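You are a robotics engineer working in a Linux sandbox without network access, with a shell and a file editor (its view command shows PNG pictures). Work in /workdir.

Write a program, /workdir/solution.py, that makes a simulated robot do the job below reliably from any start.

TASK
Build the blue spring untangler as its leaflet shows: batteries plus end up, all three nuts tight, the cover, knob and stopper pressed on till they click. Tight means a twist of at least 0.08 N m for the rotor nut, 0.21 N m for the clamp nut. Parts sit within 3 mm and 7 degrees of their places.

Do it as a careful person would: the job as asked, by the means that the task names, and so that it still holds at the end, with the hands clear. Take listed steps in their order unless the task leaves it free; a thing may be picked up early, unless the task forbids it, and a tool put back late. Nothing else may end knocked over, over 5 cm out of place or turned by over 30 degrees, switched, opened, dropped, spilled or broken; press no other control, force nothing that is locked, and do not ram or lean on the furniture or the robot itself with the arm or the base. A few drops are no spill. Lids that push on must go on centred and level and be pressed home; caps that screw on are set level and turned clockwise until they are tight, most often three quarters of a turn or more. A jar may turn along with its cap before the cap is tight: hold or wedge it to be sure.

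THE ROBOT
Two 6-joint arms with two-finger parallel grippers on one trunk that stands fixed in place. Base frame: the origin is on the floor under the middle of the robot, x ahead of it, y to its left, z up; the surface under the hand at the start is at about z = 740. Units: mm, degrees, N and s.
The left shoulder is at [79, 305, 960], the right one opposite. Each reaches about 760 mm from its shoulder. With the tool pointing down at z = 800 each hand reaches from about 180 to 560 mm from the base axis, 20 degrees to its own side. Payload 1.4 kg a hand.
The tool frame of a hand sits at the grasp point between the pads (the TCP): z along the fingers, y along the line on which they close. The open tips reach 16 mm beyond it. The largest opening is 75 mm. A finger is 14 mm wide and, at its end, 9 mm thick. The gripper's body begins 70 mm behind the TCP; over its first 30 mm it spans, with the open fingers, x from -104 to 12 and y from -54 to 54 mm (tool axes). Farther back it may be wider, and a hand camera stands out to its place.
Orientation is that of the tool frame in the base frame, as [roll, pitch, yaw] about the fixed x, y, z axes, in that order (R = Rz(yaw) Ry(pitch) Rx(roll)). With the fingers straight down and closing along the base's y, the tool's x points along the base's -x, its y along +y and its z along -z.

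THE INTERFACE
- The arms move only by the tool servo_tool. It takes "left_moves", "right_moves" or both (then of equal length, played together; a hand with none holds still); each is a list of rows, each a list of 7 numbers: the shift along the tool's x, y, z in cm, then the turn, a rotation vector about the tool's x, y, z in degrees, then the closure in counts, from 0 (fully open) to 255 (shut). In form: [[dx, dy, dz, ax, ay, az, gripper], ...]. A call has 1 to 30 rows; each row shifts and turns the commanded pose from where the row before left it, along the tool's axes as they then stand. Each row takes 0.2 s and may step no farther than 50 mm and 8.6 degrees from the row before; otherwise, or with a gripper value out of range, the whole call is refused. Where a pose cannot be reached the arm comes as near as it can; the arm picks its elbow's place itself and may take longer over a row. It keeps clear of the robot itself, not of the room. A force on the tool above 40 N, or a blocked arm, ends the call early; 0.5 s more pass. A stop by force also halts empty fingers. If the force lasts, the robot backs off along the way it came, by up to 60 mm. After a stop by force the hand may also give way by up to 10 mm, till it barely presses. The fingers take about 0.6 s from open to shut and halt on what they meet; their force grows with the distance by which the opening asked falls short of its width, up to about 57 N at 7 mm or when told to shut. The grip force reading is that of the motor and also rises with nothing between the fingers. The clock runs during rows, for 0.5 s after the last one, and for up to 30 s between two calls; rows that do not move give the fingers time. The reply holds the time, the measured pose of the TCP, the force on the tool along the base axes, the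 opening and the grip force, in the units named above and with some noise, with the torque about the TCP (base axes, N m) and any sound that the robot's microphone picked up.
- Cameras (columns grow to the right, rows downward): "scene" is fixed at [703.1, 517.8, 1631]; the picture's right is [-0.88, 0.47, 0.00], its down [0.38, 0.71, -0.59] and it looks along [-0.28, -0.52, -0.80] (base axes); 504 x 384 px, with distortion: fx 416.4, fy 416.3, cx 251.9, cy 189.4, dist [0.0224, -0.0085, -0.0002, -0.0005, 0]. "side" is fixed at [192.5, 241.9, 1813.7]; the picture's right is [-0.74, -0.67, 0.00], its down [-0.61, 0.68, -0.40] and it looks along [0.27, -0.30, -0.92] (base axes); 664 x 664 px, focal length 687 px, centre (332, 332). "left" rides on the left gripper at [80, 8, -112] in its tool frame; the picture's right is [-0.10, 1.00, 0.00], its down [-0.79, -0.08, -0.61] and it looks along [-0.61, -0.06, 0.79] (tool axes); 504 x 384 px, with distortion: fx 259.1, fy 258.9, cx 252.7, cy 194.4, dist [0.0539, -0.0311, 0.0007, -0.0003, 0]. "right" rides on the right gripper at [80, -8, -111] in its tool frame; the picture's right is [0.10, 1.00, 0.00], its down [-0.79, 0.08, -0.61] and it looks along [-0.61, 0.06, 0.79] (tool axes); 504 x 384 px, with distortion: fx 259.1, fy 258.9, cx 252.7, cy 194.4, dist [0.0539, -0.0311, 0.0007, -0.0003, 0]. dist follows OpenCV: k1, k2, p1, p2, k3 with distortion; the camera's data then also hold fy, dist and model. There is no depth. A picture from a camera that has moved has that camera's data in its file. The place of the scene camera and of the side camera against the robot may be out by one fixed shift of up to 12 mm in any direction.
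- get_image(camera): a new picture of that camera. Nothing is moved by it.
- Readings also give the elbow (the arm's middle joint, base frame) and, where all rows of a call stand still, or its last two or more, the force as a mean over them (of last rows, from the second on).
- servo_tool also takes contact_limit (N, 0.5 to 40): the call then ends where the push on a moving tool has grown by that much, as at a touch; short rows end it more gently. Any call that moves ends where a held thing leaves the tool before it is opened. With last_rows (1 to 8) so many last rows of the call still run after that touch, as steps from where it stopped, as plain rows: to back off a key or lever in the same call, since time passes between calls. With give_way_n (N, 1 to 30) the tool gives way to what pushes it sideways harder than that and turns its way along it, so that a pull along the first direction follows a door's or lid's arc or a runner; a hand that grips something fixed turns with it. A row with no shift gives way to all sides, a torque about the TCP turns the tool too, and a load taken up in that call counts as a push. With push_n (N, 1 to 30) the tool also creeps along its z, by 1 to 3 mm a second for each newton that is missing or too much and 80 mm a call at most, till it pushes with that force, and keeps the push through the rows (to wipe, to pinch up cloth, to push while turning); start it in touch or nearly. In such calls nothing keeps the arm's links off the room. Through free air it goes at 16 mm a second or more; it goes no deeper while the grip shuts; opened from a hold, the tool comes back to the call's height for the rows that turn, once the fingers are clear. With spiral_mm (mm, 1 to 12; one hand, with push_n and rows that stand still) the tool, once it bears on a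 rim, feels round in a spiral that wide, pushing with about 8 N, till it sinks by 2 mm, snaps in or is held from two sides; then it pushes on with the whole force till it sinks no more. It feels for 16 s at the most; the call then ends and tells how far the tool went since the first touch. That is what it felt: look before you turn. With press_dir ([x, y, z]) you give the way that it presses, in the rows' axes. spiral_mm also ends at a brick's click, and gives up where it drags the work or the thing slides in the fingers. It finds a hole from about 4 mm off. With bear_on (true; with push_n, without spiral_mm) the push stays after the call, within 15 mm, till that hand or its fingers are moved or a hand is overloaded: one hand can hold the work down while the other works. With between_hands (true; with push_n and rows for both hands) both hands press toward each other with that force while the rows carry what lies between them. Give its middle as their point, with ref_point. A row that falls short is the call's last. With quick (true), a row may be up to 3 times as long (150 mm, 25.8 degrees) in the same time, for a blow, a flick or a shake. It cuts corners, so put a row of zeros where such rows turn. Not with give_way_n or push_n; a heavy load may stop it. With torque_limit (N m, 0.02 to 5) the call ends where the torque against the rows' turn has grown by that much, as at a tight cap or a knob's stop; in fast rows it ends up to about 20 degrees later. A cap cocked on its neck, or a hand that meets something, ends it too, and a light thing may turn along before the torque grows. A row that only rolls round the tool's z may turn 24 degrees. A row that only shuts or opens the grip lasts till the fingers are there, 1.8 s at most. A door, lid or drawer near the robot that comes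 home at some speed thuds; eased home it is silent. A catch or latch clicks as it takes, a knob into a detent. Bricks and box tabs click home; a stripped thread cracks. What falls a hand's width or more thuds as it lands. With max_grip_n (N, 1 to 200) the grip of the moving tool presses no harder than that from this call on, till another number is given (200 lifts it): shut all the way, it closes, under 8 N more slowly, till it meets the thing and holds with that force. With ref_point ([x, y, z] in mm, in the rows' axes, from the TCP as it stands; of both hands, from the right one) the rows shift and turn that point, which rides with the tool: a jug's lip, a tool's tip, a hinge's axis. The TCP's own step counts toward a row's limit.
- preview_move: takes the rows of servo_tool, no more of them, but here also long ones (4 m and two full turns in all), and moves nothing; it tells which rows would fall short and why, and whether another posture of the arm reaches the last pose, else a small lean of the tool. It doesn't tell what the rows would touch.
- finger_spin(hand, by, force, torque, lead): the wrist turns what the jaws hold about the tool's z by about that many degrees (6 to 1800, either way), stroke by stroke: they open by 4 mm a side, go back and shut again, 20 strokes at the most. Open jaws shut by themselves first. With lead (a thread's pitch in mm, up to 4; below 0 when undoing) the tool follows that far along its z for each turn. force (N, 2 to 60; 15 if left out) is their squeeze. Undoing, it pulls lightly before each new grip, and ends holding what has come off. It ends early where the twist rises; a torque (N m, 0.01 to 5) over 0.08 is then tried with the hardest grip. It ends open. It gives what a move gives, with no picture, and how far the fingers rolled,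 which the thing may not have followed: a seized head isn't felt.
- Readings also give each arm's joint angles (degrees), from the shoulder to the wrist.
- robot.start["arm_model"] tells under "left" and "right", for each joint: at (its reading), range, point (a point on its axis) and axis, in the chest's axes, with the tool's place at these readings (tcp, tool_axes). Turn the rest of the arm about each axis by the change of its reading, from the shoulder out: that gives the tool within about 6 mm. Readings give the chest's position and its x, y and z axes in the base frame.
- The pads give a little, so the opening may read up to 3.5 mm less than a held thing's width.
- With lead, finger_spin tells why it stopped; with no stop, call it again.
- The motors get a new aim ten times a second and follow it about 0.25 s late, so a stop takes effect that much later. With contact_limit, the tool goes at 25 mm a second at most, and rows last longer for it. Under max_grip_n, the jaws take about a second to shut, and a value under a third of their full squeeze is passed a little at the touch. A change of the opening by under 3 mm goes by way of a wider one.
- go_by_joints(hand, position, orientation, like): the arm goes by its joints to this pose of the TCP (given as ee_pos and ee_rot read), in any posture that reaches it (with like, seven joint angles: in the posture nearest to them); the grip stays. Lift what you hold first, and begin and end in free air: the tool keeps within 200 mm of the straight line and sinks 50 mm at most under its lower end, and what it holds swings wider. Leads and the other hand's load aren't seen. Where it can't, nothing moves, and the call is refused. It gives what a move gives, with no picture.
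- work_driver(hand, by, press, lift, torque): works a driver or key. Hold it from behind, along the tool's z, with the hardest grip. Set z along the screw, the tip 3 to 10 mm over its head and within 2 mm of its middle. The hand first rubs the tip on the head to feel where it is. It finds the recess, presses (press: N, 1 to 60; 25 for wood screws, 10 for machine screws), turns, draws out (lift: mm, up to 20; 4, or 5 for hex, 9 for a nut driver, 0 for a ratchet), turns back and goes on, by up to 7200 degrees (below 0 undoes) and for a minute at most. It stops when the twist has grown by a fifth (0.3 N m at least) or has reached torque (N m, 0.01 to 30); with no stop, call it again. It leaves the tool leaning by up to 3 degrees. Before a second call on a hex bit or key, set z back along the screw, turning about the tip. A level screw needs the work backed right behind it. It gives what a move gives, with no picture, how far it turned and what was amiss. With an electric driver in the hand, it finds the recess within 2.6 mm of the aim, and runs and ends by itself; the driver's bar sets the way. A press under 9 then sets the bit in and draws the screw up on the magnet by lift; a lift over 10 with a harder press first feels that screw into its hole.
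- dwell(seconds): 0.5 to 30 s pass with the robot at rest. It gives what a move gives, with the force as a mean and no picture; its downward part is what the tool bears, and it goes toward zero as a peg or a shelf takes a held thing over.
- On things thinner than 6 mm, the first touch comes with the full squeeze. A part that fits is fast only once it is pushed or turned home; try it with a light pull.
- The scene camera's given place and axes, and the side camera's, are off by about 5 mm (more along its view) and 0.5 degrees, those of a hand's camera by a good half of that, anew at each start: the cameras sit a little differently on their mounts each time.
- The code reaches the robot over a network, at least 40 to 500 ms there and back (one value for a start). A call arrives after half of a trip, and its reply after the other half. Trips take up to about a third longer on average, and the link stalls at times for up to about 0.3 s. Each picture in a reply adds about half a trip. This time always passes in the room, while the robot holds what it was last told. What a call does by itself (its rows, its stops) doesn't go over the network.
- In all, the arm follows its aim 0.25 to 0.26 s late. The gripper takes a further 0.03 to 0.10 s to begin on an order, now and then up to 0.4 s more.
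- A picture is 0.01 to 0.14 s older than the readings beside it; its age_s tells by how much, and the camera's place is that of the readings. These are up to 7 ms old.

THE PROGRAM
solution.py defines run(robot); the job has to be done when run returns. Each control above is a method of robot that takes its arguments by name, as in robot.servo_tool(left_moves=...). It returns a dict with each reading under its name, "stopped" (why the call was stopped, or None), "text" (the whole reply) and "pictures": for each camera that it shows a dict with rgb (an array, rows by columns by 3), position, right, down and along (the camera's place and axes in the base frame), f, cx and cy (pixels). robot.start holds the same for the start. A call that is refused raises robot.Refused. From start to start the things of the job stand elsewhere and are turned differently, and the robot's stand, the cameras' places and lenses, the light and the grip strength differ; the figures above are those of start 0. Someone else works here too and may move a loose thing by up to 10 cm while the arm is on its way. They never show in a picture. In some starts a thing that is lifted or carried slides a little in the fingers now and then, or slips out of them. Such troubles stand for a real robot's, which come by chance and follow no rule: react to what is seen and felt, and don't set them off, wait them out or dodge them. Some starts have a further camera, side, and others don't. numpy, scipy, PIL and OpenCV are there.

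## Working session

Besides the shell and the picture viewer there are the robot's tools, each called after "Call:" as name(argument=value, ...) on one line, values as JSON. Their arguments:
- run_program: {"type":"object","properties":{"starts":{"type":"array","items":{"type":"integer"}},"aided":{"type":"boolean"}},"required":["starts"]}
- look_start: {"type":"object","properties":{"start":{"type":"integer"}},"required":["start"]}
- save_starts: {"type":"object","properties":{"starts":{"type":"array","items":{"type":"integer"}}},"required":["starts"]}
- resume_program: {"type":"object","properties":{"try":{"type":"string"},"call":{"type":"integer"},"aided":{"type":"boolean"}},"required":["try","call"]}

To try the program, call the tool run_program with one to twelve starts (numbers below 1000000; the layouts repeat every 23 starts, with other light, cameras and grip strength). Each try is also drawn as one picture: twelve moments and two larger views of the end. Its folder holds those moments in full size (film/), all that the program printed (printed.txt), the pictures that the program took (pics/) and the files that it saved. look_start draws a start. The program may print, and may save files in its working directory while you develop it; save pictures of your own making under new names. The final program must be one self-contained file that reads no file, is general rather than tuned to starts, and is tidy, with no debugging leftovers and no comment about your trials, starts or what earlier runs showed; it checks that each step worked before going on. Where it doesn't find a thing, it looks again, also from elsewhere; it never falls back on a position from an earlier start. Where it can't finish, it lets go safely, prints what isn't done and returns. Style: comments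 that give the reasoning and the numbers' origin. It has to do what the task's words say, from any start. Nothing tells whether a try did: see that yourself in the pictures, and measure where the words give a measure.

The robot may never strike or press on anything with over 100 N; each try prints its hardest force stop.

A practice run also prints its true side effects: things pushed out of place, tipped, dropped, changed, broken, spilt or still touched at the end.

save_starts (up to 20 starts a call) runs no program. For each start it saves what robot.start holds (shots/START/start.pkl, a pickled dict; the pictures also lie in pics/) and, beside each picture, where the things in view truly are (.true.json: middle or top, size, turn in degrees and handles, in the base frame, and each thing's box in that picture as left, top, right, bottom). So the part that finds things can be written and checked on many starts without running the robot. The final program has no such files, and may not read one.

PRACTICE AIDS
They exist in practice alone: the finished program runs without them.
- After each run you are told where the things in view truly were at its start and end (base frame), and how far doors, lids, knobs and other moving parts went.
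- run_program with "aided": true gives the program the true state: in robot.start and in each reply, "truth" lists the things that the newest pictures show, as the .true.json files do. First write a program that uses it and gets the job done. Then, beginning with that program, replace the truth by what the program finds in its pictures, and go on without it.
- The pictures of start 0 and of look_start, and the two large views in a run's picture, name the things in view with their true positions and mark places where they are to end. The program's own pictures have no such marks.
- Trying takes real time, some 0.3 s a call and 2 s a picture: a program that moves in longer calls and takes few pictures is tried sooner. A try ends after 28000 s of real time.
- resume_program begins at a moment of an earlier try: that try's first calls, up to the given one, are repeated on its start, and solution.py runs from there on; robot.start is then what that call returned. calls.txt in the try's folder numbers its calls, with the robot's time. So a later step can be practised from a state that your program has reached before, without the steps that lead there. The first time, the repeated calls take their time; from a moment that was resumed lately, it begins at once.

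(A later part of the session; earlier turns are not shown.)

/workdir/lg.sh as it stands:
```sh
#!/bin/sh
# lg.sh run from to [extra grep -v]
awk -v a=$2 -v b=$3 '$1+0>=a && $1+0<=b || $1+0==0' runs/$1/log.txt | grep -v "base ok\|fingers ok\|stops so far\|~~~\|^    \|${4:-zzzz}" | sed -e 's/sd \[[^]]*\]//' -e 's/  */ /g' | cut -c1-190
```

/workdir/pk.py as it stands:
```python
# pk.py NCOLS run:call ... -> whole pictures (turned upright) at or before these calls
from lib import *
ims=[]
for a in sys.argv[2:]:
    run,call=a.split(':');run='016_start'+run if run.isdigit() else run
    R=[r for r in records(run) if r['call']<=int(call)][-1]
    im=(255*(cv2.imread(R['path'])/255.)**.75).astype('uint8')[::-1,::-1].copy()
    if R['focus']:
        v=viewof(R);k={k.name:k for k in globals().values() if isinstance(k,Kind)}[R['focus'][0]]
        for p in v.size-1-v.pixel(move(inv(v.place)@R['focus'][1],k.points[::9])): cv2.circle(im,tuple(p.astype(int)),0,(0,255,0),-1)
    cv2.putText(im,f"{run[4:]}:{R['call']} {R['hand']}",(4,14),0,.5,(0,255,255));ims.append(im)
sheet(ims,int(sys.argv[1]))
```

```bash
cd /workdir && for s in 94 99; do echo == $s; ./lg.sh 017_start$s 0 9999 "settle\|travel\|part ok\|prove\|park\|align\|watch\|inspect\|let_go\| do " | head -230; done
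```

```text
== 94
 0 0s survey
 0 0s calibrate left 
 11 28s calibrate right 
 21 66s search 
 21 66s SETBACK there is no place to look from
 21 66s SETBACK there is no place to look from
 31 116s STEP 10 drum cpu 53
 35 131s plan drum drum drum right cost 3 -19/40>-91/40 open 70/70 tcp [-4.3 2.5 55. ] final False cpu 63
 35 131s shift_aside drum 
 35 131s take drum 
 46 164s grip 0 w 52.9 force 28.2
 48 167s set_down 70.0
 52 180s bear [-170.5 -368. 0.7] lean 0.4 yaw -60.0 w 52.9 F [0.9, 0.0, 0.3]
 54 182s grip 70 w 70.1 force 0.0
 59 196s plan drum drum drum right cost 1 10/15>69/15 open 70/70 tcp [ 0. 0. 56.] final True cpu 73
 59 196s take drum 
 66 212s grip 0 w 52.3 force 26.0
 68 215s insert drum 
 84 252s bear [-7.2 0.4 66.3] lean 1.7 yaw -0.2 w 52.3 F [3.5, 0.4, 0.0]
 85 255s bear [-0.9 0.9 57.7] lean 0.1 yaw -0.0 w 52.3 F [-2.4, -0.1, -0.7]
 86 259s bear [-0.2 1.3 55.5] lean 0.3 yaw 0.3 w 52.3 F [4.6, 0.8, 5.3]
 88 261s grip 70 w 70.1 force 0.1
 89 265s confirm drum right
 91 265s STEP 12 plate cpu 81
 95 276s plan plate plate plate right cost 6 57/20>59/20 open 72/72 tcp [-0.5 -0.9 20. ] final True cpu 89
 95 276s take plate 
 105 299s grip 0 w 54.7 force 27.5
 107 302s insert plate 
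 116 322s bear [ -0. -0.2 136.2] lean 0.3 yaw -0.1 w 54.7 F [4.2, 1.2, 0.9]
 117 325s bear [ 0.4 -1. 116.2] lean 0.1 yaw 0.1 w 54.7 F [2.4, 0.9, 0.8]
 119 326s grip 72 w 71.5 force 0.1
 120 330s confirm plate right
 122 330s STEP 13 clamp nut cpu 94
 128 366s plan clamp nut clamp nut clamp nut right cost 1 48/25>59/25 open 44/44 tcp [-1.3 -1.5 22. ] final True cpu 111
 128 366s take clamp nut 
 137 391s grip 0 w 26.9 force 27.0
 139 394s insert clamp nut 
 152 421s bear [ 0.2 43.6 138.1] lean 0.3 yaw 10.2 w 26.9 F [-5.0, -2.6, -2.6]
 153 423s bear [ 0.8 44.1 131. ] lean 0.4 yaw 10.1 w 26.9 F [0.8, -0.4, 0.9]
 155 425s grip 44 w 43.9 force 0.0
 156 429s confirm clamp nut right
 158 429s screw clamp nut
 158 429s swing clamp nut right 445.0>325.0 open 38.0 tilt 35 cpu 119
 164 447s measure height 7.28 base -0.2
 165 447s measure height 7.46 base -0.3
 165 447s run_down 1.0
 177 495s measure height 6.31 base -0.2
 191 548s measure height 5.21 base -0.1
 202 593s measure height 3.85 base -0.3
 215 643s measure height 2.66 base -0.4
 226 691s measure height 1.34 base -0.5
 232 710s measure height 0.92 base -0.4
 233 714s STEP 14 clamp nut cpu 125
 238 734s plan clamp nut clamp nut clamp nut right cost 1 138/15>39/15 open 44/44 tcp [ 0. 0. 22.] final True cpu 134
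 238 734s take clamp nut 
 253 765s grip 0 w 26.9 force 27.1
 255 769s insert clamp nut 
 275 812s bear [ -0.3 -45. 134.3] lean 0.7 yaw -99.9 w 26.4 F [-0.8, -0.5, -0.4]
 276 814s bear [ -0.2 -44.1 130.5] lean 0.1 yaw -99.9 w 26.4 F [0.6, -0.9, 2.4]
 278 816s grip 44 w 44.2 force 0.1
 279 820s confirm clamp nut right
 281 820s screw clamp nut
 281 820s swing clamp nut right 440.0>320.0 open 38.0 tilt 20 cpu 143
 286 838s measure height 6.96 base -0.3
 287 838s measure height 7.14 base -0.6
 287 838s run_down -0.6
 299 885s measure height 5.74 base -0.4
 311 932s measure height 4.58 base -0.5
 325 984s measure height 3.21 base -0.6
 337 1032s measure height 1.85 base -0.5
 351 1084s measure height 0.59 base -0.4
 365 1137s measure height -0.60 base -0.2
 365 1137s tighten
 366 1138s grip 0 w 26.1 force 50.1
 382 1164s twists False 0.04 0.01 -0.03 0.1 -0.01 0.0 0.01 0.02 0.03 -0.02 0.01 -0.03 -0.03 -0.01 0.04 -0.04 grip 50.4
 389 1179s measure height -0.61 base -0.3
 390 1180s grip 0 w 26.3 force 50.2
 406 1206s twists False 0.01 -0.03 0.02 0.06 0.02 0.02 0.0 0.0 0.01 0.06 0.03 0.04 0.08 0.04 0.0 0.09 grip 50.2
 413 1221s measure height -0.36 base -0.3
 414 1222s grip 0 w 25.9 force 49.8
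 430 1248s twists False -0.01 0.06 0.06 0.08 0.09 0.15 0.16 0.1 0.13 0.13 0.15 0.27 0.24 0.31 0.23 0.31 grip 50.3
 437 1263s measure height -0.35 base -0.2
 438 1264s grip 0 w 26.3 force 49.9
 444 1274s twists True 0.05 0.17 0.32 0.34 0.37 0.34 grip 49.7
 451 1287s measure height -0.45 base -0.2
 452 1291s screw clamp nut
 452 1291s swing clamp nut right 445.0>325.0 open 38.0 tilt 30 cpu 152
 459 1308s measure height 0.49 base -0.0
 464 1318s measure height 0.61 base 0.1
 464 1318s run_down -0.6
 471 1353s text: stopped in row 18 (right hand): the held thing left the tool; the commanded pose is now the measured one []
 471 1353s ^^^^^^^^^^^^^^^^
 File "solution.py", line 1913, in grip
 File "solution.py", line 2334, in grip
 File "solution.py", line 846, in grip
 File "solution.py", line 795, in send
 File "solution.py", line 2287, in call
TimeoutError: time limit

== 99
 0 0s survey
 0 0s calibrate left 
 9 25s calibrate right 
 19 52s search 
 25 84s make_room
 29 108s shift_aside speed knob 
 29 108s take speed knob 
 39 144s grip 0 w 25.1 force 31.8
 41 147s set_down 41.6
 46 165s bear [-160.9 -42.8 0.6] lean 0.3 yaw -16.4 w 25.1 F [-0.4, -0.1, 0.8]
 48 166s grip 42 w 41.9 force 0.1
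 49 170s STEP 10 drum cpu 70
 53 186s plan drum drum drum right cost 2 -8/35>10/35 open 70/70 tcp [ 3.5 -2. 56. ] final False cpu 83
 53 186s shift_aside drum 
 53 186s take drum 
 62 213s grip 0 w 53.1 force 31.2
 64 217s set_down 70.0
 68 229s bear [ -79.5 -367.7 -2.3] lean 0.9 yaw -139.9 w 53.1 F [0.7, -0.5, -0.4]
 70 230s grip 70 w 70.0 force 0.0
 75 249s plan drum drum drum right cost 4 -67/40>70/40 open 70/70 tcp [-1.7 -4.7 55. ] final True cpu 99
 75 249s take drum 
 82 264s grip 0 w 52.2 force 26.3
 84 267s insert drum 
 103 312s bear [-4.4 -6.8 63.2] lean 1.8 yaw -0.8 w 52.1 F [-3.5, -1.5, -1.7]
 104 314s bear [ 0.8 -1.7 55.7] lean 0.1 yaw -0.2 w 52.1 F [3.3, 0.8, 2.3]
 106 316s grip 70 w 70.0 force 0.2
 107 320s confirm drum right
 109 320s STEP 12 plate cpu 105
 114 339s plan plate plate plate right cost 8 36/40>40/40 open 72/72 tcp [-3.8 -3.2 19. ] final True cpu 115
 114 339s take plate 
 122 360s grip 0 w 53.2 force 31.3
 124 363s insert plate 
 136 389s bear [ -0.5 -0.5 131.6] lean 0.6 yaw -0.1 w 53.2 F [-0.7, -0.6, -1.1]
 137 392s bear [ -0.1 0.3 115.1] lean 0.2 yaw 0.1 w 53.2 F [-3.2, -2.4, 1.4]
 139 394s grip 72 w 72.0 force 0.1
 140 398s confirm plate right
 142 398s STEP 13 clamp nut cpu 122
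 148 423s plan clamp nut clamp nut clamp nut left cost 2 48/25>-40/25 open 44/44 tcp [-1.3 -1.5 22. ] final True cpu 129
 148 423s take clamp nut 
 156 443s grip 0 w 27.2 force 26.1
 158 447s insert clamp nut 
 172 474s bear [ -0.1 44.6 136.6] lean 0.2 yaw -89.9 w 26.3 F [2.4, -0.9, 1.4]
 173 476s bear [ 0.8 45. 131.7] lean 0.3 yaw -90.2 w 26.3 F [0.2, -1.5, 3.2]
 175 478s grip 44 w 44.3 force 0.0
 176 482s confirm clamp nut left
 178 482s screw clamp nut
 178 482s swing clamp nut left 380.0>290.0 open 38.0 tilt 30 cpu 136
 183 498s measure height 7.98 base 0.2
 184 498s measure height 8.00 base 0.2
 184 498s run_down 1.0
 197 552s measure height 6.65 base 0.3
 206 596s measure height 5.42 base 0.2
 217 645s measure height 4.19 base 0.1
 229 696s measure height 2.92 base 0.1
 242 749s measure height 1.69 base 0.1
 249 781s l part BAD sh 0.54 pr 0.52 n 146 d 153 dx [ 0.3 -0. -0.1 0. 0.3 -0. ] -> [ 0. 45. 125.1] lean 0.0 yaw -0.0 | err [ 0.4 -0.5 -0.5] true tilt 0 yaw 67
 249 781s SETBACK the clamp nut is not to be made out on its thread
 249 781s recover
 254 790s screw clamp nut
 254 790s swing clamp nut left 350.0>280.0 open 38.0 tilt 35 cpu 144
 259 806s measure height 0.72 base -0.1
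 260 806s measure height 0.69 base -0.3
 260 806s run_down 1.0
 261 811s STEP 14 clamp nut cpu 145
 265 826s plan clamp nut clamp nut clamp nut left cost 2 28/35>-50/35 open 44/44 tcp [-3.5 -2. 22. ] final True cpu 155
 265 826s take clamp nut 
 273 842s grip 0 w 26.3 force 25.8
 275 845s insert clamp nut 
 283 868s bear [ 0.7 -43.2 136.5] lean 0.8 yaw -79.5 w 26.3 F [-1.3, 1.3, -0.2]
 284 870s bear [ -0.3 -46. 131.4] lean 0.3 yaw -79.6 w 26.3 F [-0.9, 1.4, 3.0]
 286 872s grip 44 w 44.2 force 0.0
 287 876s confirm clamp nut left
 289 876s screw clamp nut
 289 876s swing clamp nut left 370.0>280.0 open 38.0 tilt 43 cpu 164
 294 893s measure height 7.88 base 0.1
 295 893s measure height 8.13 base 0.2
 295 893s run_down -0.6
 304 937s measure height 6.89 base 0.3
 317 991s measure height 5.69 base 0.3
 327 1038s measure height 4.35 base 0.3
 338 1087s measure height 2.98 base 0.4
 347 1130s measure height 1.91 base 0.5
 360 1184s measure height 0.51 base 0.5
 372 1236s measure height 0.31 base 0.5
 372 1236s tighten
 373 1237s grip 0 w 26.0 force 52.9
 389 1263s twists True 0.03 0.17 0.16 0.21 0.26 0.27 0.41 0.25 0.29 0.39 0.36 0.42 0.43 0.5 0.56 0.49 grip 52.9
 393 1271s measure height 0.30 base 0.6
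 394 1275s screw clamp nut
 394 1275s swing clamp nut left 350.0>280.0 open 38.0 tilt 35 cpu 174
 401 1291s measure height 1.21 base -0.2
 403 1294s measure height 1.00 base -0.1
 403 1294s run_down -0.6
 417 1349s measure height 0.76 base -0.1
 417 1349s tighten
 418 1350s grip 0 w 26.4 force 53.3
 419 1352s f(self, *a, **k)
 File "solution.py", line 2177, in screw
 File "solution.py", line 2317, in g
 File "solution.py", line 1950, in tighten
 File "solution.py", line 795, in send
 File "solution.py", line 2287, in call
TimeoutError: time limit
```

```bash
cd /workdir && for s in 106 102; do echo == $s; ./lg.sh 017_start$s 0 9999 "settle\|travel\|part ok\|prove\|park\|align\|watch\|inspect\|let_go\| do \|take\|insert\|confirm" | head -230; done
```

```text
== 106
 0 0s survey
 0 0s calibrate left 
 11 29s calibrate right 
 20 52s search 
 24 83s STEP 10 drum cpu 50
 30 127s plan drum drum drum left cost 2 -35/30>-61/30 open 70/70 tcp [-1.5 2.6 56. ] final True cpu 63
 35 148s l base BAD sh 0.71 pr 0.58 n 17 d 184 dx [-1.2 -1.3 -2. -0.1 -0.1 0. ] 
 37 152s l base BAD sh 1.00 pr 0.92 n 13 d 152 dx [-0.6 -0.1 -0.4 -0.1 0. 0. ] 
 40 157s grip 0 w 53.3 force 28.3
 42 160s l base BAD sh 0.67 pr 0.54 n 9 d 172 dx [-0. 0.4 -0.1 -0.1 -0. -0. ] 
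 63 201s bear [-8.2 2.1 65.2] lean 2.1 yaw 0.1 w 53.3 F [2.8, 0.3, -0.4]
 64 204s bear [ 0.1 -0.1 56.4] lean 0.3 yaw 0.1 w 53.3 F [0.1, -0.1, 2.2]
 66 205s grip 70 w 70.2 force 0.0
 69 210s STEP 12 plate cpu 71
 75 236s plan plate plate plate right cost 8 3/49>-11/49 open 72/72 tcp [ 2.4 6.6 18. ] final False cpu 88
 75 236s shift_aside plate 
 87 278s grip 0 w 53.1 force 27.6
 89 282s set_down 72.0
 93 299s bear [-159. -331.9 -0.3] lean 0.7 yaw 100.5 w 53.1 F [0.5, 0.0, 0.4]
 95 301s grip 72 w 72.1 force 0.1
 101 326s search 
 103 334s plan plate plate plate left cost 5 -20/15>59/15 open 72/72 tcp [ 0. 0. 20.] final True cpu 113
 112 356s grip 0 w 55.0 force 28.0
 124 386s bear [ -1.3 -1.2 133.5] lean 0.6 yaw 0.1 w 55.0 F [-0.9, 0.6, -1.9]
 125 389s bear [ -0.3 0.3 115.3] lean 0.2 yaw 0.1 w 55.0 F [2.6, -1.3, 3.3]
 127 391s grip 72 w 71.8 force 0.0
 130 395s STEP 13 clamp nut cpu 117
 134 405s plan clamp nut clamp nut clamp nut left cost 2 31/30>59/30 open 44/44 tcp [-2.6 -1.5 22. ] final True cpu 121
 144 426s grip 0 w 26.8 force 28.9
 154 447s bear [ -0.4 45.7 133.7] lean 0.8 yaw 29.9 w 26.8 F [-0.1, 0.0, -0.7]
 155 449s bear [ 0.3 45.4 130.6] lean 0.3 yaw 30.0 w 26.8 F [-3.3, -0.1, -1.1]
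 157 451s grip 44 w 44.0 force 0.1
 160 455s screw clamp nut
 160 455s swing clamp nut left 420.0>300.0 open 38.0 tilt 20 cpu 125
 166 474s measure height 6.83 base 0.4
 170 481s measure height 7.21 base 0.5
 170 481s run_down 1.0
 180 525s measure height 5.83 base 0.4
 191 572s measure height 4.52 base 0.4
 201 614s measure height 3.42 base 0.3
 213 663s measure height 2.05 base 0.3
 227 716s SETBACK the left arm stays 6 mm from where it is sent
 227 716s recover
 232 724s screw clamp nut
 232 724s swing clamp nut left 415.0>295.0 open 38.0 tilt 20 cpu 133
 238 741s measure height 0.90 base 0.2
 239 741s measure height 0.91 base 0.1
 239 741s run_down 1.0
 240 745s STEP 14 clamp nut cpu 135
 244 760s plan clamp nut clamp nut clamp nut left cost 1 -43/25>-61/25 open 44/44 tcp [-1.5 1.3 22. ] final True cpu 140
 251 774s grip 0 w 26.9 force 27.4
 263 805s bear [ 0.7 -45. 137.5] lean 0.2 yaw -20.1 w 26.9 F [-2.5, -0.4, -0.6]
 264 807s bear [ 1.3 -44.5 131.4] lean 0.2 yaw -20.1 w 26.9 F [0.3, -0.8, 0.4]
 266 809s grip 44 w 44.3 force 0.0
 269 813s screw clamp nut
 269 813s swing clamp nut left 405.0>285.0 open 38.0 tilt 25 cpu 145
 275 834s measure height 7.12 base 0.1
 276 834s measure height 7.20 base -0.1
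 276 834s run_down -0.6
 287 881s measure height 5.97 base -0.1
 300 932s measure height 4.91 base -0.0
 310 975s measure height 3.72 base 0.0
 323 1027s measure height 2.07 base 0.0
 336 1077s measure height 0.45 base 0.1
 346 1120s l part BAD sh 0.53 pr 0.50 n 141 d 149 dx [-0.1 -0.5 -0.7 0.3 -0.1 -0. ] -> [ 0. -45. 124.4] lean 0.0 yaw 0.0 | err [ 0.4 -0.5 -0.2] true tilt 0 yaw -119
 346 1120s SETBACK the clamp nut is not to be made out on its thread
 346 1120s recover
 351 1129s screw clamp nut
 351 1129s swing clamp nut left 370.0>280.0 open 38.0 tilt 25 cpu 154
 358 1149s measure height -0.48 base 0.3
 359 1149s l part BAD sh 0.44 pr 0.42 n 130 d 152 dx [-0. -0.4 -0.4 0.2 -0.1 -0. ] -> [ 0. -45. 123.9] lean 0.0 yaw 0.0 | err [ 0.4 -0.5 -0.7] true tilt 0 yaw -119
 359 1149s SETBACK the clamp nut is not to be made out on its thread
 359 1149s recover
 364 1158s screw clamp nut
 364 1158s swing clamp nut left 345.0>275.0 open 38.0 tilt 30 cpu 157
 368 1171s measure height 0.29 base 0.9
 369 1171s l part BAD sh 0.37 pr 0.34 n 138 d 151 dx [ 0. -0.5 -0.4 0.2 0.2 0. ] -> [ -0. -45. 124.7] lean 0.0 yaw 0.0 | err [ 0.4 -0.5 0.1] true tilt 0 yaw -119
 369 1171s SETBACK the clamp nut is not to be made out on its thread
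 369 1171s recover
 374 1179s screw clamp nut
 374 1179s swing clamp nut left 395.0>275.0 open 38.0 tilt 52 cpu 161
 379 1194s measure height -0.19 base 0.8
 380 1194s measure height -0.03 base 0.8
 380 1194s run_down -0.6
 389 1230s measure height -0.36 base 1.0
 389 1230s tighten
 390 1231s grip 0 w 26.0 force 59.0
 402 1251s twists True 0.0 0.13 0.11 0.12 0.25 0.24 0.17 0.34 0.36 0.33 0.33 0.38 grip 59.5
 405 1256s measure height -0.35 base 1.0
 406 1260s screw clamp nut
 406 1260s swing clamp nut left 415.0>295.0 open 38.0 tilt 20 cpu 163
 413 1278s measure height 0.61 base 0.6
 417 1286s measure height 0.57 base 0.5
 417 1286s run_down -0.6
 424 1320s text: stopped in row 19 (left hand): the held thing left the tool; the commanded pose is now the measured one []
 424 1320s key: stopped in row 19 (left hand) the held thing left the tool; the commanded pose is now the measured one
 424 1320s SETBACK the left arm was stopped: stopped in row 19 (left hand): the held thing left the tool; the commanded pose is now the measured one
 424 1320s try: job.build(); job.clear_hands(); print('ALL DONE')
 File "solution.py", line 2261, in build
 File "solution.py", line 2401, in do2
 File "solution.py", line 2317, in g
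 File "solution.py", line 2254, in do
 File "solution.py", line 2235, in persist
 File "solution.py", line 2405, in recover2
<run_path>.Hopeless: too many

== 102
 0 0s survey
 0 0s calibrate left 
 11 28s calibrate right 
 21 70s search 
 27 105s SETBACK there is no place to look from
 27 105s SETBACK there is no place to look from
 31 119s STEP 10 drum cpu 68
 35 149s plan drum drum drum right cost 2 -9/30>50/30 open 70/64 tcp [ 2.6 1.5 56. ] final False cpu 83
 35 149s shift_aside drum 
 44 182s grip 0 w 53.1 force 26.4
 46 185s set_down 64.0
 50 200s bear [-159.7 -368.5 1. ] lean 0.1 yaw -160.0 w 53.0 F [0.2, -1.2, -0.1]
 52 202s grip 64 w 63.8 force 0.1
 57 218s plan drum drum drum right cost 1 -92/25>70/25 open 70/70 tcp [-0.7 -1.9 56. ] final True cpu 93
 64 238s grip 0 w 52.3 force 26.1
 79 284s bear [-6.4 -3.3 67.2] lean 1.8 yaw -0.3 w 52.1 F [5.3, 0.8, -0.5]
 80 287s bear [ 0.5 -0.8 56.3] lean 0.1 yaw 0.2 w 52.1 F [-1.7, -1.9, -0.2]
 82 289s grip 70 w 70.0 force 0.1
 85 294s STEP 12 plate cpu 101
 89 310s plan plate plate plate right cost 6 -30/25>60/25 open 72/72 tcp [ 1. 1.7 20. ] final True cpu 109
 99 340s grip 0 w 54.9 force 26.3
 111 369s bear [ -1. -0.1 133.4] lean 0.5 yaw -180.0 w 54.9 F [-0.3, -0.2, -1.0]
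 112 372s bear [ -0.6 0.1 116. ] lean 0.3 yaw 179.9 w 54.9 F [2.0, 0.4, 2.8]
 114 375s grip 72 w 71.9 force 0.1
 117 379s STEP 13 clamp nut cpu 115
 123 416s plan clamp nut clamp nut clamp nut right cost 2 52/30>50/30 open 44/44 tcp [-1.9 -2.3 22. ] final True cpu 131
 131 442s grip 0 w 26.6 force 26.7
 141 468s bear [ -0.6 44.3 136. ] lean 0.4 yaw 0.3 w 26.5 F [-4.6, -1.5, -1.7]
 142 470s bear [ -0.3 45.4 131.6] lean 0.2 yaw 0.1 w 26.5 F [-2.2, -0.9, 1.3]
 144 473s grip 44 w 43.7 force 0.1
 147 477s screw clamp nut
 147 477s swing clamp nut right 435.0>345.0 open 38.0 tilt 35 cpu 138
 151 492s measure height 7.67 base -0.2
 153 495s measure height 7.70 base -0.3
 153 495s run_down 1.0
 162 541s measure height 6.33 base -0.4
 173 593s measure height 5.19 base -0.6
 184 648s measure height 3.79 base -0.6
 195 701s measure height 2.61 base -0.5
 206 754s measure height 1.37 base -0.6
 212 780s measure height 0.75 base -0.6
 213 784s STEP 14 clamp nut cpu 144
 219 808s plan clamp nut clamp nut clamp nut right cost 2 -71/25>50/25 open 44/44 tcp [-0.7 1.9 22. ] final True cpu 154
 223 825s r base BAD sh 0.67 pr 0.64 n 9 d 320 dx [-1.6 2.9 -1.6 0. 0.2 0.2] 
 228 835s grip 0 w 27.1 force 25.8
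 230 839s r base BAD sh 0.70 pr 0.68 n 10 d 321 dx [-1.6 2.6 -1. 0. 0.1 0.3] 
 243 874s bear [ -1.1 -47.1 134.9] lean 0.8 yaw 120.1 w 27.1 F [5.0, 1.8, 1.7]
 244 876s bear [ -1.1 -46.1 131.9] lean 0.6 yaw 120.0 w 26.7 F [3.7, 1.5, 5.4]
 246 878s grip 44 w 44.0 force 0.0
 249 882s screw clamp nut
 249 882s swing clamp nut right 440.0>320.0 open 38.0 tilt 30 cpu 163
 254 901s measure height 6.88 base -0.4
 256 904s measure height 7.09 base -0.5
 256 904s run_down -0.6
 266 948s measure height 5.92 base -0.5
 279 1002s measure height 4.63 base -0.4
 293 1059s measure height 3.33 base -0.4
 304 1108s measure height 2.22 base -0.4
 318 1166s measure height 1.07 base -0.3
 329 1215s measure height -0.23 base -0.3
 334 1234s measure height -0.16 base -0.3
 334 1234s tighten
 335 1235s grip 0 w 26.4 force 55.2
 348 1259s twists True 0.11 0.18 0.16 0.21 0.24 0.29 0.26 0.29 0.28 0.16 0.2 0.37 0.42 grip 55.2
 352 1269s measure height -0.37 base -0.3
 353 1273s screw clamp nut
 353 1273s swing clamp nut right 435.0>345.0 open 38.0 tilt 35 cpu 170
 359 1289s measure height 0.62 base -0.5
 360 1289s measure height 0.56 base -0.5
 360 1289s run_down -0.6
 367 1329s text: stopped in row 16 (right hand): the held thing left the tool; the commanded pose is now the measured one []
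 367 1329s key: stopped in row 16 (right hand) the held thing left the tool; the commanded pose is now the measured one
 367 1329s SETBACK the right arm was stopped: stopped in row 16 (right hand): the held thing left the tool; the commanded pose is now the measured one
 367 1329s recover
 372 1339s screw clamp nut
 372 1339s swing clamp nut right 435.0>345.0 open 38.0 tilt 35 cpu 175
 File "solution.py", line 795, in send
 File "solution.py", line 2287, in call
TimeoutError: time limit
```

```bash
cd /workdir && for s in 98 100 105; do echo == $s; ./lg.sh 017_start$s 0 9999 "settle\|travel\|part ok\|prove\|park\|align\|watch\|let_go\| do \|take\|insert\|confirm\|inspect" | head -70; done
```

```text
== 98
 0 0s survey
 0 0s calibrate left 
 9 29s calibrate right 
 20 67s search 
 28 115s r base BAD sh 0.89 pr 0.83 n 9 d 611 dx [ 1.1 -0.9 -0.3 -0. 0. -0.1] 
 28 115s STEP 3 battery cover cpu 53
 33 143s plan battery cover battery cover battery cover left cost 1 -33/15>-121/15 open 56/56 tcp [ 0. 0. 26.] final False cpu 69
 33 143s shift_aside battery cover 
 42 173s grip 0 w 39.2 force 26.9
 44 177s set_down 55.8
 48 191s bear [-230.9 26.3 3.3] lean 0.4 yaw -120.1 w 39.2 F [0.6, 0.4, 1.4]
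 50 193s grip 56 w 56.3 force 0.1
 56 220s plan battery cover battery cover battery cover left cost 9 -121/52>-1/52 open 56/50 tcp [ 7. -0. 24.] final True cpu 85
 62 242s l base BAD sh 0.92 pr 0.89 n 13 d 217 dx [ 0.1 0.2 -0.5 0.1 0. 0. ] 
 64 246s l base BAD sh 0.83 pr 0.81 n 18 d 213 dx [-1. -1.6 -0.6 0.1 0. -0.3] 
 66 251s grip 0 w 39.4 force 27.3
 80 292s bear [ 2.6 101.9 38.6] lean 0.7 yaw 179.9 w 39.4 F [2.5, 0.1, 0.9]
 81 294s bear [ 3.9 103.3 36.5] lean 0.0 yaw 179.9 w 39.4 F [-1.4, 1.3, 2.4]
 81 294s press 
 82 297s key: heard snap
 82 297s bear [ 2.8 102.5 35.4] lean 0.5 yaw 179.9 w 39.4 F [2.1, -0.6, 2.3]
 84 299s grip 50 w 49.6 force 0.1
 87 305s STEP 4 spacer cpu 93
 92 322s plan spacer spacer spacer left cost 10 -81/40>-1/40 open 40/28 tcp [-0.9 4.9 19. ] final True cpu 102
 102 356s grip 0 w 22.9 force 26.5
 117 395s bear [-1.2 -0.6 72.8] lean 0.3 yaw 80.0 w 22.9 F [2.0, -1.1, -1.2]
 119 408s bear [-1. -0.6 68.4] lean 0.3 yaw 79.8 w 22.9 F [-1.2, 2.2, -1.3]
 120 411s bear [-0.2 0.4 56.5] lean 0.3 yaw 80.1 w 22.9 F [0.2, -1.2, -0.2]
 122 413s grip 28 w 27.8 force 0.0
 125 419s STEP 5 rotor cpu 110
 129 432s plan rotor rotor rotor left cost 5 7/43>-21/43 open 62/62 tcp [-1. 5.9 19. ] final False cpu 126
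 129 432s shift_aside rotor 
 130 453s SETBACK no free way
 130 453s recover
 131 456s REFUSED servo_tool -20 is not a number from 0 to 255
 131 456s 
 File "solution.py", line 2334, in grip
 File "solution.py", line 846, in grip
 File "solution.py", line 795, in send
 File "solution.py", line 2279, in call
Refused: -20 is not a number from 0 to 255

== 100
 0 0s survey
 0 0s calibrate left 
 11 33s calibrate right 
 21 72s search 
 25 98s SETBACK there is no place to look from
 27 105s STEP 4 spacer cpu 52
 32 137s plan spacer spacer spacer left cost 13 -1/40>0/40 open 40/28 tcp [-5. 0. 19.] final True cpu 67
 43 175s grip 0 w 22.8 force 27.5
 52 200s r part BAD sh 0.83 pr 0.79 n 18 d 315 dx [ 1. -0. -0.2 0. -0.1 0. ] -> [ 0.1 1.2 95.3] lean 0.2 yaw 0.0 | err [-0.5 -0.3 0.3] true tilt 1 yaw -112
 58 212s r part BAD sh 0.72 pr 0.66 n 18 d 315 dx [ 0.5 -0.4 -0.6 0. -0.1 -0. ] -> [ 0.5 -2.7 81.1] lean 0.4 yaw -0.1 | err [-0.1 0.8 0.1] true tilt 1 yaw -112
 61 216s r part BAD sh 0.81 pr 0.74 n 16 d 317 dx [ 0.6 0. -0.3 0. -0.1 0. ] -> [ 1.3 -0.5 82.2] lean 0.4 yaw 0.4 | err [-0.3 -0.9 0.1] true tilt 0 yaw -112
 63 222s bear [-2.2 0.4 65.1] lean 0.8 yaw -0.1 w 22.8 F [-2.3, 2.6, -1.3]
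 64 224s bear [-1. 0. 55.6] lean 0.7 yaw -0.4 w 22.8 F [-0.6, 0.2, 1.6]
 66 226s grip 28 w 27.8 force 0.0
 69 232s STEP 5 rotor cpu 77
 73 252s plan rotor rotor rotor left cost 2 6/10>6/10 open 62/62 tcp [-0.9 -0.3 19. ] final False cpu 96
 73 252s shift_aside rotor 
 80 276s grip 0 w 43.1 force 25.9
 82 280s set_down 61.5
 86 289s bear [-76.8 340.3 -0.9] lean 0.4 yaw 165.4 w 43.1 F [0.1, 0.6, 0.2]
 88 292s grip 62 w 61.4 force 0.2
 93 306s plan rotor rotor rotor left cost 2 5/10>5/10 open 62/62 tcp [ 0.9 0.3 19. ] final False cpu 111
 93 306s shift_aside rotor 
 101 332s grip 0 w 43.2 force 26.8
 103 336s set_down 61.5
 107 345s bear [-76.8 351.6 -0.8] lean 0.4 yaw -15.3 w 43.2 F [-1.1, 0.4, -0.1]
 109 347s grip 62 w 61.3 force 0.0
 114 363s plan rotor rotor rotor left cost 2 6/10>6/10 open 62/62 tcp [ 0.9 0.3 19. ] final False cpu 130
 114 363s shift_aside rotor 
 118 383s l base BAD sh 0.94 pr 0.79 n 18 d 412 dx [-0.7 -0.6 -0.1 0. 0. -0.1] 
 121 389s grip 0 w 43.2 force 26.7
 123 393s set_down 61.5
 127 402s bear [-74.9 339.6 0.1] lean 0.2 yaw -14.9 w 43.2 F [0.9, -0.8, -0.8]
 129 404s grip 62 w 61.0 force 0.2
 134 421s plan rotor rotor rotor left cost 2 6/10>6/10 open 62/62 tcp [-0.9 -0.3 19. ] final False cpu 145
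 134 421s shift_aside rotor 
 142 446s grip 0 w 43.5 force 26.8
 144 450s set_down 61.5
 148 459s bear [-73.1 352.4 -0. ] lean 0.2 yaw 165.2 w 43.5 F [2.5, 0.4, -0.8]
 150 461s grip 62 w 61.2 force 0.1
 155 479s plan rotor rotor rotor left cost 2 6/10>6/10 open 62/62 tcp [ 0.9 0.3 19. ] final False cpu 163
 155 479s shift_aside rotor 
 159 499s l base BAD sh 0.80 pr 0.71 n 15 d 413 dx [-0.4 -0.4 -0.1 0. 0. -0.1] 
 162 505s grip 0 w 43.2 force 26.3
 164 509s set_down 61.5
 168 518s bear [-74.6 340. -0.2] lean 0.3 yaw -14.4 w 43.2 F [-2.3, 0.0, 0.2]
 170 520s grip 62 w 61.3 force 0.1
 175 538s plan rotor rotor rotor left cost 2 6/10>6/10 open 62/62 tcp [ 0.9 0.3 19. ] final False cpu 183
 175 538s shift_aside rotor 
 182 565s l base BAD sh 0.95 pr 0.78 n 19 d 395 dx [-0.5 -0.7 0.2 -0. -0. -0.1] 
 183 568s grip 0 w 43.3 force 26.3
 185 571s set_down 61.5
 189 580s bear [-74.5 352.7 -0.5] lean 0.4 yaw -14.5 w 43.3 F [1.4, 0.6, 1.5]
 191 583s grip 62 w 61.2 force 0.0
 196 600s plan rotor rotor rotor left cost 2 6/10>6/10 open 62/62 tcp [-0.9 -0.3 19. ] final False cpu 203
 196 600s shift_aside rotor 
 200 620s l base BAD sh 0.82 pr 0.72 n 11 d 413 dx [-0.7 -0.6 -0.2 0. 0. -0.1] 
 203 626s grip 0 w 43.6 force 26.8
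 205 630s set_down 61.5
 209 639s bear [-73.2 340.5 -0.3] lean 0.2 yaw 165.6 w 43.5 F [1.1, -0.4, 1.0]
 211 641s grip 62 w 61.2 force 0.1
 216 655s plan rotor rotor rotor left cost 2 7/10>7/10 open 62/62 tcp [ 0.9 0.3 19. ] final False cpu 221
 216 655s shift_aside rotor 
 223 682s l base BAD sh 0.77 pr 0.69 n 13 d 395 dx [-0.1 -0.1 -0.2 0. 0. -0. ] 
 224 684s grip 0 w 43.0 force 27.7
 226 688s set_down 61.5
 230 697s bear [-74.4 352.3 -0.5] lean 0.2 yaw -13.7 w 43.0 F [0.6, -0.8, -1.0]
 232 699s grip 62 w 61.4 force 0.0
 237 716s plan rotor rotor rotor left cost 2 7/10>7/10 open 62/62 tcp [ 0.9 0.3 19. ] final False cpu 239
 237 716s shift_aside rotor 
== 105
 0 0s survey
 0 0s calibrate left 
 11 35s calibrate right 
 20 72s search 
 26 107s STEP 4 spacer cpu 48
 30 124s plan spacer spacer spacer left cost 9 8/40>-0/40 open 40/28 tcp [-4.9 -0.9 19. ] final True cpu 53
 37 141s grip 0 w 22.4 force 27.8
 45 163s r part BAD sh 0.85 pr 0.77 n 13 d 313 dx [ 0.2 -0.2 -0.4 0. -0. -0. ] -> [-0.7 -0. 93. ] lean 0.3 yaw -10.1 | err [ 0.7 0.5 -0.1] true tilt 0 yaw 16
 48 168s r part BAD sh 1.00 pr 0.91 n 12 d 316 dx [ 0.2 -0.1 -0.2 0. -0. -0. ] -> [ 1.1 0.1 81.8] lean 0.2 yaw -9.9 | err [ 0.5 -0.4 -0.3] true tilt 0 yaw 16
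 51 172s r part BAD sh 1.00 pr 0.91 n 12 d 314 dx [ 0.2 -0.1 -0.2 0. -0. -0. ] -> [ 0.6 -1.3 81.4] lean 0.3 yaw -10.1 | err [ 0. -0.8 0.3] true tilt 0 yaw 16
 53 177s bear [-1.7 -0.6 72.6] lean 0.3 yaw -10.0 w 22.4 F [3.2, -2.3, 1.8]
 55 190s bear [-1.3 -0.8 68.4] lean 0.1 yaw -10.1 w 22.4 F [1.4, 0.0, -0.7]
 56 193s bear [-0.7 -0. 55.8] lean 0.4 yaw -9.9 w 22.4 F [-1.2, 0.7, 2.0]
 58 196s grip 28 w 27.7 force 0.0
 61 201s STEP 5 rotor cpu 60
 65 224s plan rotor rotor rotor left cost 5 81/20>-81/20 open 62/62 tcp [ 0.2 -1. 20. ] final True cpu 72
 75 251s grip 0 w 43.0 force 28.9
 97 322s bear [-0.2 -0.1 70.1] lean 0.5 yaw 179.3 w 42.8 F [-0.1, 1.0, -0.7]
 98 324s bear [-0.6 -0. 65.3] lean 0.3 yaw -179.9 w 42.8 F [-5.9, 2.7, -0.9]
 100 326s grip 62 w 61.5 force 0.0
 103 331s STEP 7 peg cpu 88
 108 360s search 
 187 666s ^^^^^^^^^^^^^^^^^^
 File "solution.py", line 2239, in persist
 File "solution.py", line 2250, in <lambda>
 File "solution.py", line 2194, in advance
 File "solution.py", line 2317, in g
 File "solution.py", line 2317, in g
 File "solution.py", line 1846, in search
<run_path>.Hopeless: not to be found: peg
```

```bash
cd /workdir && for s in 113 104; do echo == $s; ./lg.sh 017_start$s 0 9999 "settle\|travel\|part ok\|prove\|park\|align\|watch\|let_go\| do \|take\|insert\|confirm\|inspect\|measure" | head -130; done
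```

```text
== 113
 0 0s survey
 0 0s calibrate left 
 11 33s calibrate right 
 21 71s search 
 33 138s STEP 4 spacer cpu 79
 37 161s plan spacer spacer spacer left cost 9 -19/40>-0/40 open 40/28 tcp [-4.7 1.7 19. ] final True cpu 89
 50 194s grip 0 w 22.4 force 27.2
 54 208s SETBACK no free way
 54 208s recover
 57 218s put_away
 59 222s set_down 39.4
 64 239s bear [-88.1 267.4 -0.4] lean 0.1 yaw 45.1 w 22.1 F [1.6, 0.6, -0.9]
 66 241s grip 39 w 39.1 force 0.0
 73 261s plan spacer spacer spacer left cost 9 16/40>-0/40 open 40/28 tcp [-4.7 -1.7 19. ] final True cpu 110
 84 289s grip 0 w 22.6 force 26.6
 100 327s r part BAD sh 0.84 pr 0.79 n 19 d 323 dx [ 0.9 1.1 0.1 -0. -0. 0.1] -> [ 1.4 -0.1 79.6] lean 0.0 yaw -20.0 | err [-1.2 -1.6 -0.5] true tilt 1 yaw -13
 105 336s bear [-1.8 0.5 60.8] lean 1.1 yaw -19.9 w 22.4 F [-3.3, 2.7, -1.7]
 106 339s bear [-0.1 -0.7 55.4] lean 0.4 yaw -20.1 w 22.4 F [1.0, -1.2, 4.0]
 108 341s recover
 118 380s STEP 5 rotor cpu 127
 122 393s plan rotor rotor rotor left cost 2 83/10>40/10 open 62/62 tcp [ 0.5 0.9 19. ] final False cpu 139
 122 393s shift_aside rotor 
 131 420s grip 0 w 43.8 force 26.6
 134 427s set_down 61.5
 138 440s bear [-195.3 66.1 0.8] lean 0.2 yaw -19.8 w 43.8 F [2.5, -2.6, -1.1]
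 140 442s grip 62 w 61.9 force 0.1
 146 474s plan rotor rotor rotor right cost 6 50/20>70/20 open 62/62 tcp [ 0.3 0.9 20. ] final True cpu 161
 154 497s grip 0 w 43.4 force 26.9
 172 549s bear [ 0.5 -0.7 74.7] lean 0.2 yaw 179.9 w 42.6 F [-4.7, -2.8, -0.3]
 174 562s bear [ 0.4 -1.8 65.2] lean 0.5 yaw 179.9 w 42.6 F [2.1, 0.4, 1.0]
 175 564s bear [ 0.6 -2.2 65.3] lean 0.1 yaw 179.8 w 42.6 F [-6.5, -2.3, -1.2]
 177 566s grip 62 w 61.4 force 0.0
 180 570s STEP 7 peg cpu 174
 184 586s plan peg peg peg right cost 4 -39/40>90/40 open 24/24 tcp [-3.8 3.2 38. ] final True cpu 182
 192 603s grip 0 w 7.4 force 30.2
 203 633s bear [-1. 15.5 74.5] lean 0.4 yaw 130.0 w 7.4 F [5.6, 2.3, 3.2]
 204 635s bear [ 0.2 15.1 73.7] lean 0.2 yaw 130.0 w 7.4 F [-4.8, -1.7, 1.1]
 206 637s grip 24 w 24.8 force 0.0
 209 642s STEP 8 peg cpu 187
 213 654s plan peg peg peg right cost 7 -11/46>-20/46 open 24/14 tcp [-6.9 1.2 37. ] final True cpu 193
 221 676s grip 0 w 7.7 force 27.8
 236 715s bear [ -1.7 -17.8 76.2] lean 0.7 yaw -10.4 w 7.7 F [1.6, 1.9, 0.5]
 237 717s bear [ -1.2 -17.3 73.8] lean 0.5 yaw -10.0 w 7.7 F [0.0, 0.1, 1.0]
 239 719s grip 14 w 14.6 force 0.0
 242 724s STEP 9 cup cpu 199
 246 735s plan cup cup cup left cost 1 3/30>-0/30 open 62/62 tcp [ 3. -0. 32.] final True cpu 204
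 250 746s l part BAD sh 0.49 pr 0.46 n 313 d 170 dx [-1. 2. 0.7 -0.1 0.5 -0.4] -> [106.1 289.4 0. ] lean 2.9 yaw -177.1 | err [ 0.5 1. -0.7] true tilt 0 yaw -177
 250 746s SETBACK the cup is not where it was
 250 746s recover
 255 760s search 
 261 778s plan cup cup cup left cost 5 4/40>-0/40 open 62/62 tcp [-5. 0. 32.] final True cpu 214
 273 809s grip 0 w 45.5 force 27.4
 284 840s bear [-92.7 -0.4 12.2] lean 0.4 yaw -0.3 w 45.5 F [3.1, -3.3, -0.5]
 286 853s bear [-93.4 -1.2 10.9] lean 0.6 yaw -0.2 w 45.0 F [-1.9, 1.8, -0.2]
 287 855s bear [-92.3 -1.3 11.1] lean 0.5 yaw -0.6 w 45.0 F [-0.6, -1.1, -0.4]
 289 857s grip 62 w 62.7 force 0.0
 292 862s STEP 10 drum cpu 221
 296 876s plan drum drum drum right cost 1 -20/30>71/30 open 70/70 tcp [-1. -2.8 56. ] final True cpu 229
 307 904s grip 0 w 52.1 force 27.2
 328 958s bear [-1.8 -3.1 66.6] lean 1.2 yaw -0.6 w 52.1 F [-1.9, -0.9, -1.8]
 329 960s bear [ 0.6 -1.3 55.8] lean 0.4 yaw -0.2 w 52.1 F [-4.6, -1.6, 0.1]
 331 962s grip 70 w 70.1 force 0.0
 334 967s STEP 11 chute cpu 237
 341 998s plan chute chute chute right cost 1 -48/0>31/0 open 60/60 tcp [ 0. 0. 29.] final False cpu 249
 341 998s shift_aside chute 
 352 1032s r base BAD sh 0.93 pr 0.87 n 15 d 347 dx [ 0.3 -0.7 -0.2 -0. 0. -0.1] 
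 353 1035s grip 0 w 12.2 force 26.6
 354 1037s grip 60 w 60.2 force 0.0
 354 1037s SETBACK the fingers did not close right on the chute
 354 1037s recover
 365 1069s search 
 415 1234s l base BAD sh 0.90 pr 0.83 n 11 d 575 dx [-1.1 0.2 0.2 -0. 0. -0.1] 
 439 1344s ^^^^^^^^^^^^^^^^
 File "solution.py", line 2239, in persist
 File "solution.py", line 2250, in <lambda>
 File "solution.py", line 2194, in advance
 File "solution.py", line 2317, in g
 File "solution.py", line 2317, in g
 File "solution.py", line 1846, in search
<run_path>.Hopeless: not to be found: chute

== 104
 0 0s survey
 0 0s calibrate left 
 11 29s calibrate right 
 20 51s search 
 30 92s STEP 3 battery cover cpu 47
 34 106s plan battery cover battery cover battery cover left cost 13 37/52>-23/52 open 59/56 tcp [-36.4 0. 30. ] final False cpu 55
 34 106s shift_aside battery cover 
 44 136s grip 0 w 39.3 force 30.1
 47 142s set_down 55.8
 53 167s bear [ 55.1 -260.2 -0.2] lean 0.4 yaw -21.8 w 39.3 F [-2.7, 0.2, 0.2]
 55 168s grip 56 w 56.4 force 0.1
 60 186s plan battery cover battery cover battery cover left cost 10 -23/52>-2/52 open 56/50 tcp [ 7. -0. 24.] final True cpu 67
 69 205s grip 0 w 39.4 force 30.7
 84 241s bear [ 3.4 102. 40.2] lean 0.3 yaw 179.7 w 39.4 F [2.4, 1.8, 0.3]
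 86 254s bear [ 1.5 103.9 35.8] lean 1.1 yaw -179.7 w 39.4 F [1.8, 1.0, -1.7]
 87 256s bear [ 2.4 101.9 35.2] lean 0.7 yaw -179.9 w 39.4 F [-1.2, -0.6, 4.2]
 87 256s press 
 88 258s bear [ 1.6 102.5 34.8] lean 0.8 yaw -179.5 w 39.4 F [0.6, 0.9, 3.5]
 89 259s bear [ 1.2 102.8 33.6] lean 1.3 yaw -179.7 w 39.4 F [-1.3, 0.2, 8.7]
 90 262s bear [ 0.6 102.4 33.1] lean 1.2 yaw -179.6 w 39.4 F [0.0, 1.4, 12.8]
 91 265s key: heard snap
 91 265s recover
 94 273s put_away
 95 279s key: heard pop
 96 279s set_down 56.4
 101 297s bear [-233.2 -377.5 1.2] lean 0.4 yaw 120.1 w 39.6 F [1.0, -1.7, -0.9]
 103 299s grip 56 w 56.3 force 0.0
 112 340s r base BAD sh 0.80 pr 0.74 n 10 d 555 dx [-7. 4.8 1.8 0.2 -0. 0.7] 
 112 340s plan battery cover battery cover battery cover left cost 8 -62/52>-1/52 open 56/50 tcp [-7. 0. 24.] final True cpu 90
 125 379s grip 0 w 39.6 force 30.3
 137 416s bear [ 3.8 101.7 38.8] lean 0.6 yaw -0.1 w 39.6 F [3.1, 1.0, -1.8]
 138 418s bear [ 3.6 102.2 35.3] lean 0.3 yaw 0.2 w 39.6 F [-2.5, -1.0, 1.3]
 138 418s press 
 139 420s bear [ 3.3 102.6 34.9] lean 0.3 yaw 0.2 w 39.6 F [1.3, 0.6, 1.9]
 140 421s key: heard snap
 140 421s bear [ 2.8 102.2 33.3] lean 0.7 yaw 0.2 w 39.6 F [0.4, 1.9, 6.5]
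 142 424s grip 50 w 49.4 force 0.1
 145 429s STEP 4 spacer cpu 97
 149 438s plan spacer spacer spacer left cost 9 16/40>-1/40 open 40/28 tcp [-4.7 -1.7 19. ] final True cpu 101
 160 463s grip 0 w 22.8 force 30.3
 174 500s bear [-1.5 -0.4 68.7] lean 0.6 yaw -20.2 w 22.8 F [0.7, -0.7, 0.0]
 175 503s bear [-1.4 -0.8 54.7] lean 0.6 yaw -19.8 w 22.8 F [1.4, 0.5, 2.1]
 177 505s grip 28 w 28.2 force 0.2
 180 511s STEP 5 rotor cpu 106
 184 523s plan rotor rotor rotor left cost 4 36/35>49/35 open 62/62 tcp [-3.9 0.7 20. ] final False cpu 114
 184 523s shift_aside rotor 
 192 542s grip 0 w 43.9 force 30.7
 194 545s set_down 61.5
 199 558s bear [-209.8 328.8 -0.5] lean 0.5 yaw 60.2 w 43.9 F [0.1, -1.0, 0.2]
 201 560s grip 62 w 62.0 force 0.1
 206 575s plan rotor rotor rotor left cost 2 -21/15>-81/15 open 62/62 tcp [ 0. 0. 20.] final True cpu 122
 216 600s grip 0 w 43.1 force 30.4
 241 652s bear [ 0.2 1.9 68.8] lean 0.6 yaw -0.2 w 43.1 F [-0.2, -0.2, -1.4]
 242 654s bear [ 0.7 0.1 65.3] lean 0.1 yaw 0.0 w 43.1 F [6.2, 0.0, 1.1]
 244 656s grip 62 w 61.9 force 0.1
 247 661s STEP 6 rotor nut cpu 132
 253 691s plan rotor nut rotor nut rotor nut left cost 2 -33/20>-91/20 open 34/34 tcp [-0.9 0.5 28. ] final True cpu 143
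 262 710s grip 0 w 16.9 force 25.6
 269 731s l part BAD sh 0.24 pr 0.22 n 96 d 162 dx [ 0.2 -0.2 0.1 0.1 0.5 -0. ] -> [ -0.4 4.5 134.8] lean 1.4 yaw -60.3 | err [ 2. 1.8 -7.2] true tilt 1 yaw 129
 284 760s bear [ 0. 0.2 80.4] lean 0.4 yaw -60.0 w 16.8 F [-2.1, 0.4, -1.7]
 285 762s bear [ 0.7 1.9 80.1] lean 0.5 yaw -59.9 w 16.8 F [4.4, 0.7, 2.7]
 287 763s grip 34 w 33.4 force 0.0
 290 768s screw rotor nut
 290 768s swing rotor nut left 385.0>335.0 open 27.8 tilt 64 cpu 154
 302 808s run_down -0.6
 353 996s SETBACK the fingers did not close right on the rotor nut
 353 996s recover
 358 1005s screw rotor nut
 358 1005s swing rotor nut left 385.0>335.0 open 27.8 tilt 64 cpu 166
 368 1035s run_down -0.6
 445 1312s tighten
 446 1313s grip 0 w 16.5 force 52.3
 454 1326s twists True 0.02 0.14 0.09 0.14 0.1 0.13 0.31 0.28 grip 51.8
 459 1339s STEP 7 peg cpu 173
 File "solution.py", line 1800, in visit
 File "solution.py", line 2317, in g
 File "solution.py", line 795, in send
 File "solution.py", line 2287, in call
TimeoutError: time limit
```

```bash
cd /workdir && ls runs/017_start92 runs/017_start92/film; sed -n 360,382p runs/017_start92/calls.txt | cut -c1-260; ./lg.sh 017_start92 360 392 | head -40; sed -n 462,473p runs/017_start94/calls.txt | cut -c1-260
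```

```text
runs/017_start92:
calls.txt
film
film.png
fits
log.txt
pics
printed.txt
solution.py
state_0029_battery_cover.pkl
state_0075_spacer.pkl
state_0153_rotor.pkl
state_0221_rotor_nut.pkl
state_0416_peg.pkl
state_0417_end.pkl
survey.pkl
views.pkl

runs/017_start92/film:
00_0s.png
01_63s.png
02_121s.png
03_176s.png
04_250s.png
05_318s.png
06_451s.png
07_571s.png
08_804s.png
09_1106s.png
10_1227s.png
11_1354s.png
360 1168.6 s servo_tool
361 1173.3 s servo_tool
362 1173.7 s get_image
363 1176.8 s servo_tool
364 1179.5 s servo_tool
365 1182.4 s servo_tool
366 1185.1 s servo_tool
367 1188.8 s servo_tool
368 1193.5 s servo_tool
369 1197.0 s servo_tool
370 1201.7 s servo_tool
371 1205.5 s servo_tool
372 1210.2 s servo_tool
373 1213.7 s servo_tool
374 1218.4 s servo_tool
375 1222.0 s servo_tool
376 1226.7 s servo_tool
377 1231.0 s servo_tool
378 1232.0 s go_by_joints
379 1233.5 s servo_tool
380 1234.5 s go_by_joints
381 1242.0 s servo_tool
382 1242.4 s get_image
 0 0s survey
 0 0s calibrate left 
 362 1173s r part ok sh 0.84 pr 0.78 n 79 d 147 dx [ 0.1 0.1 0.1 -0.1 -0.1 0. ] -> [ 0.1 0. 75.2] lean 0.1 yaw 0.0 | err [ 1.5 -0.5 -0.8] true tilt 0 yaw 169
 366 1185s settle calls 4 miss 2.0 sag [ 9. -12. 9. 4. -7. 3.]
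 366 1185s measure height 0.49 base 0.4
 377 1231s SETBACK the fingers did not close right on the rotor nut
 377 1231s recover
 378 1232s text: stopped (right hand): the held thing left the tool; the commanded pose is now the measured one []
 378 1232s key: stopped (right hand) the held thing left the tool; the commanded pose is now the measured one
 379 1234s park left 
 381 1242s park right 
 382 1242s screw rotor nut
 382 1242s swing rotor nut right 385.0>335.0 open 27.8 tilt 64 cpu 188
 383 1249s park left 
 384 1256s settle calls 1 miss 0.9 sag [ 0. -0. -1. 0. -0. 0.]
 384 1256s travel right [ 16.4 14. 130.6 -33.5 6.7 2.2] miss 0.9
 385 1256s r part ok sh 0.83 pr 0.77 n 115 d 159 dx [ 0.2 -0.1 -0.2 -0.1 0.1 0. ] -> [ 0.1 -0.1 75. ] lean 0.1 yaw -0.0 | err [ 0.5 -0.6 -0. ] true tilt 0 yaw 44
 387 1264s settle calls 2 miss 0.6 sag [ 0. -2. -3. 3. -0. -0.]
 387 1264s measure height 0.30 base 1.0
 388 1264s r part ok sh 0.92 pr 0.86 n 77 d 148 dx [ 0.1 0. -0.2 0. -0. 0. ] -> [ 0. 0. 74.8] lean 0.0 yaw -0.0 | err [ 0.4 -0.5 -0.2] true tilt 0 yaw 44
 391 1273s settle calls 3 miss 1.5 sag [ 1. -3. -1. 0. -0. -0.]
 391 1273s measure height 0.08 base 0.5
 391 1273s run_down -0.6
 File "solution.py", line 1800, in visit
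 File "solution.py", line 2317, in g
 File "solution.py", line 1464, in travel
 File "solution.py", line 795, in send
 File "solution.py", line 2287, in call
TimeoutError: time limit

462 1313.3 s servo_tool
463 1315.7 s servo_tool
464 1318.1 s servo_tool
465 1324.8 s servo_tool
466 1331.6 s servo_tool
467 1333.2 s servo_tool
468 1338.8 s servo_tool
469 1346.5 s servo_tool
470 1348.1 s servo_tool
471 1353.1 s servo_tool
```

```bash
cd /workdir && python3 pk.py 3 017_start92:366 017_start92:387 017_start104:345 017_start94:464 017_start106:369 017_start99:249
```

```text
(no output)
```

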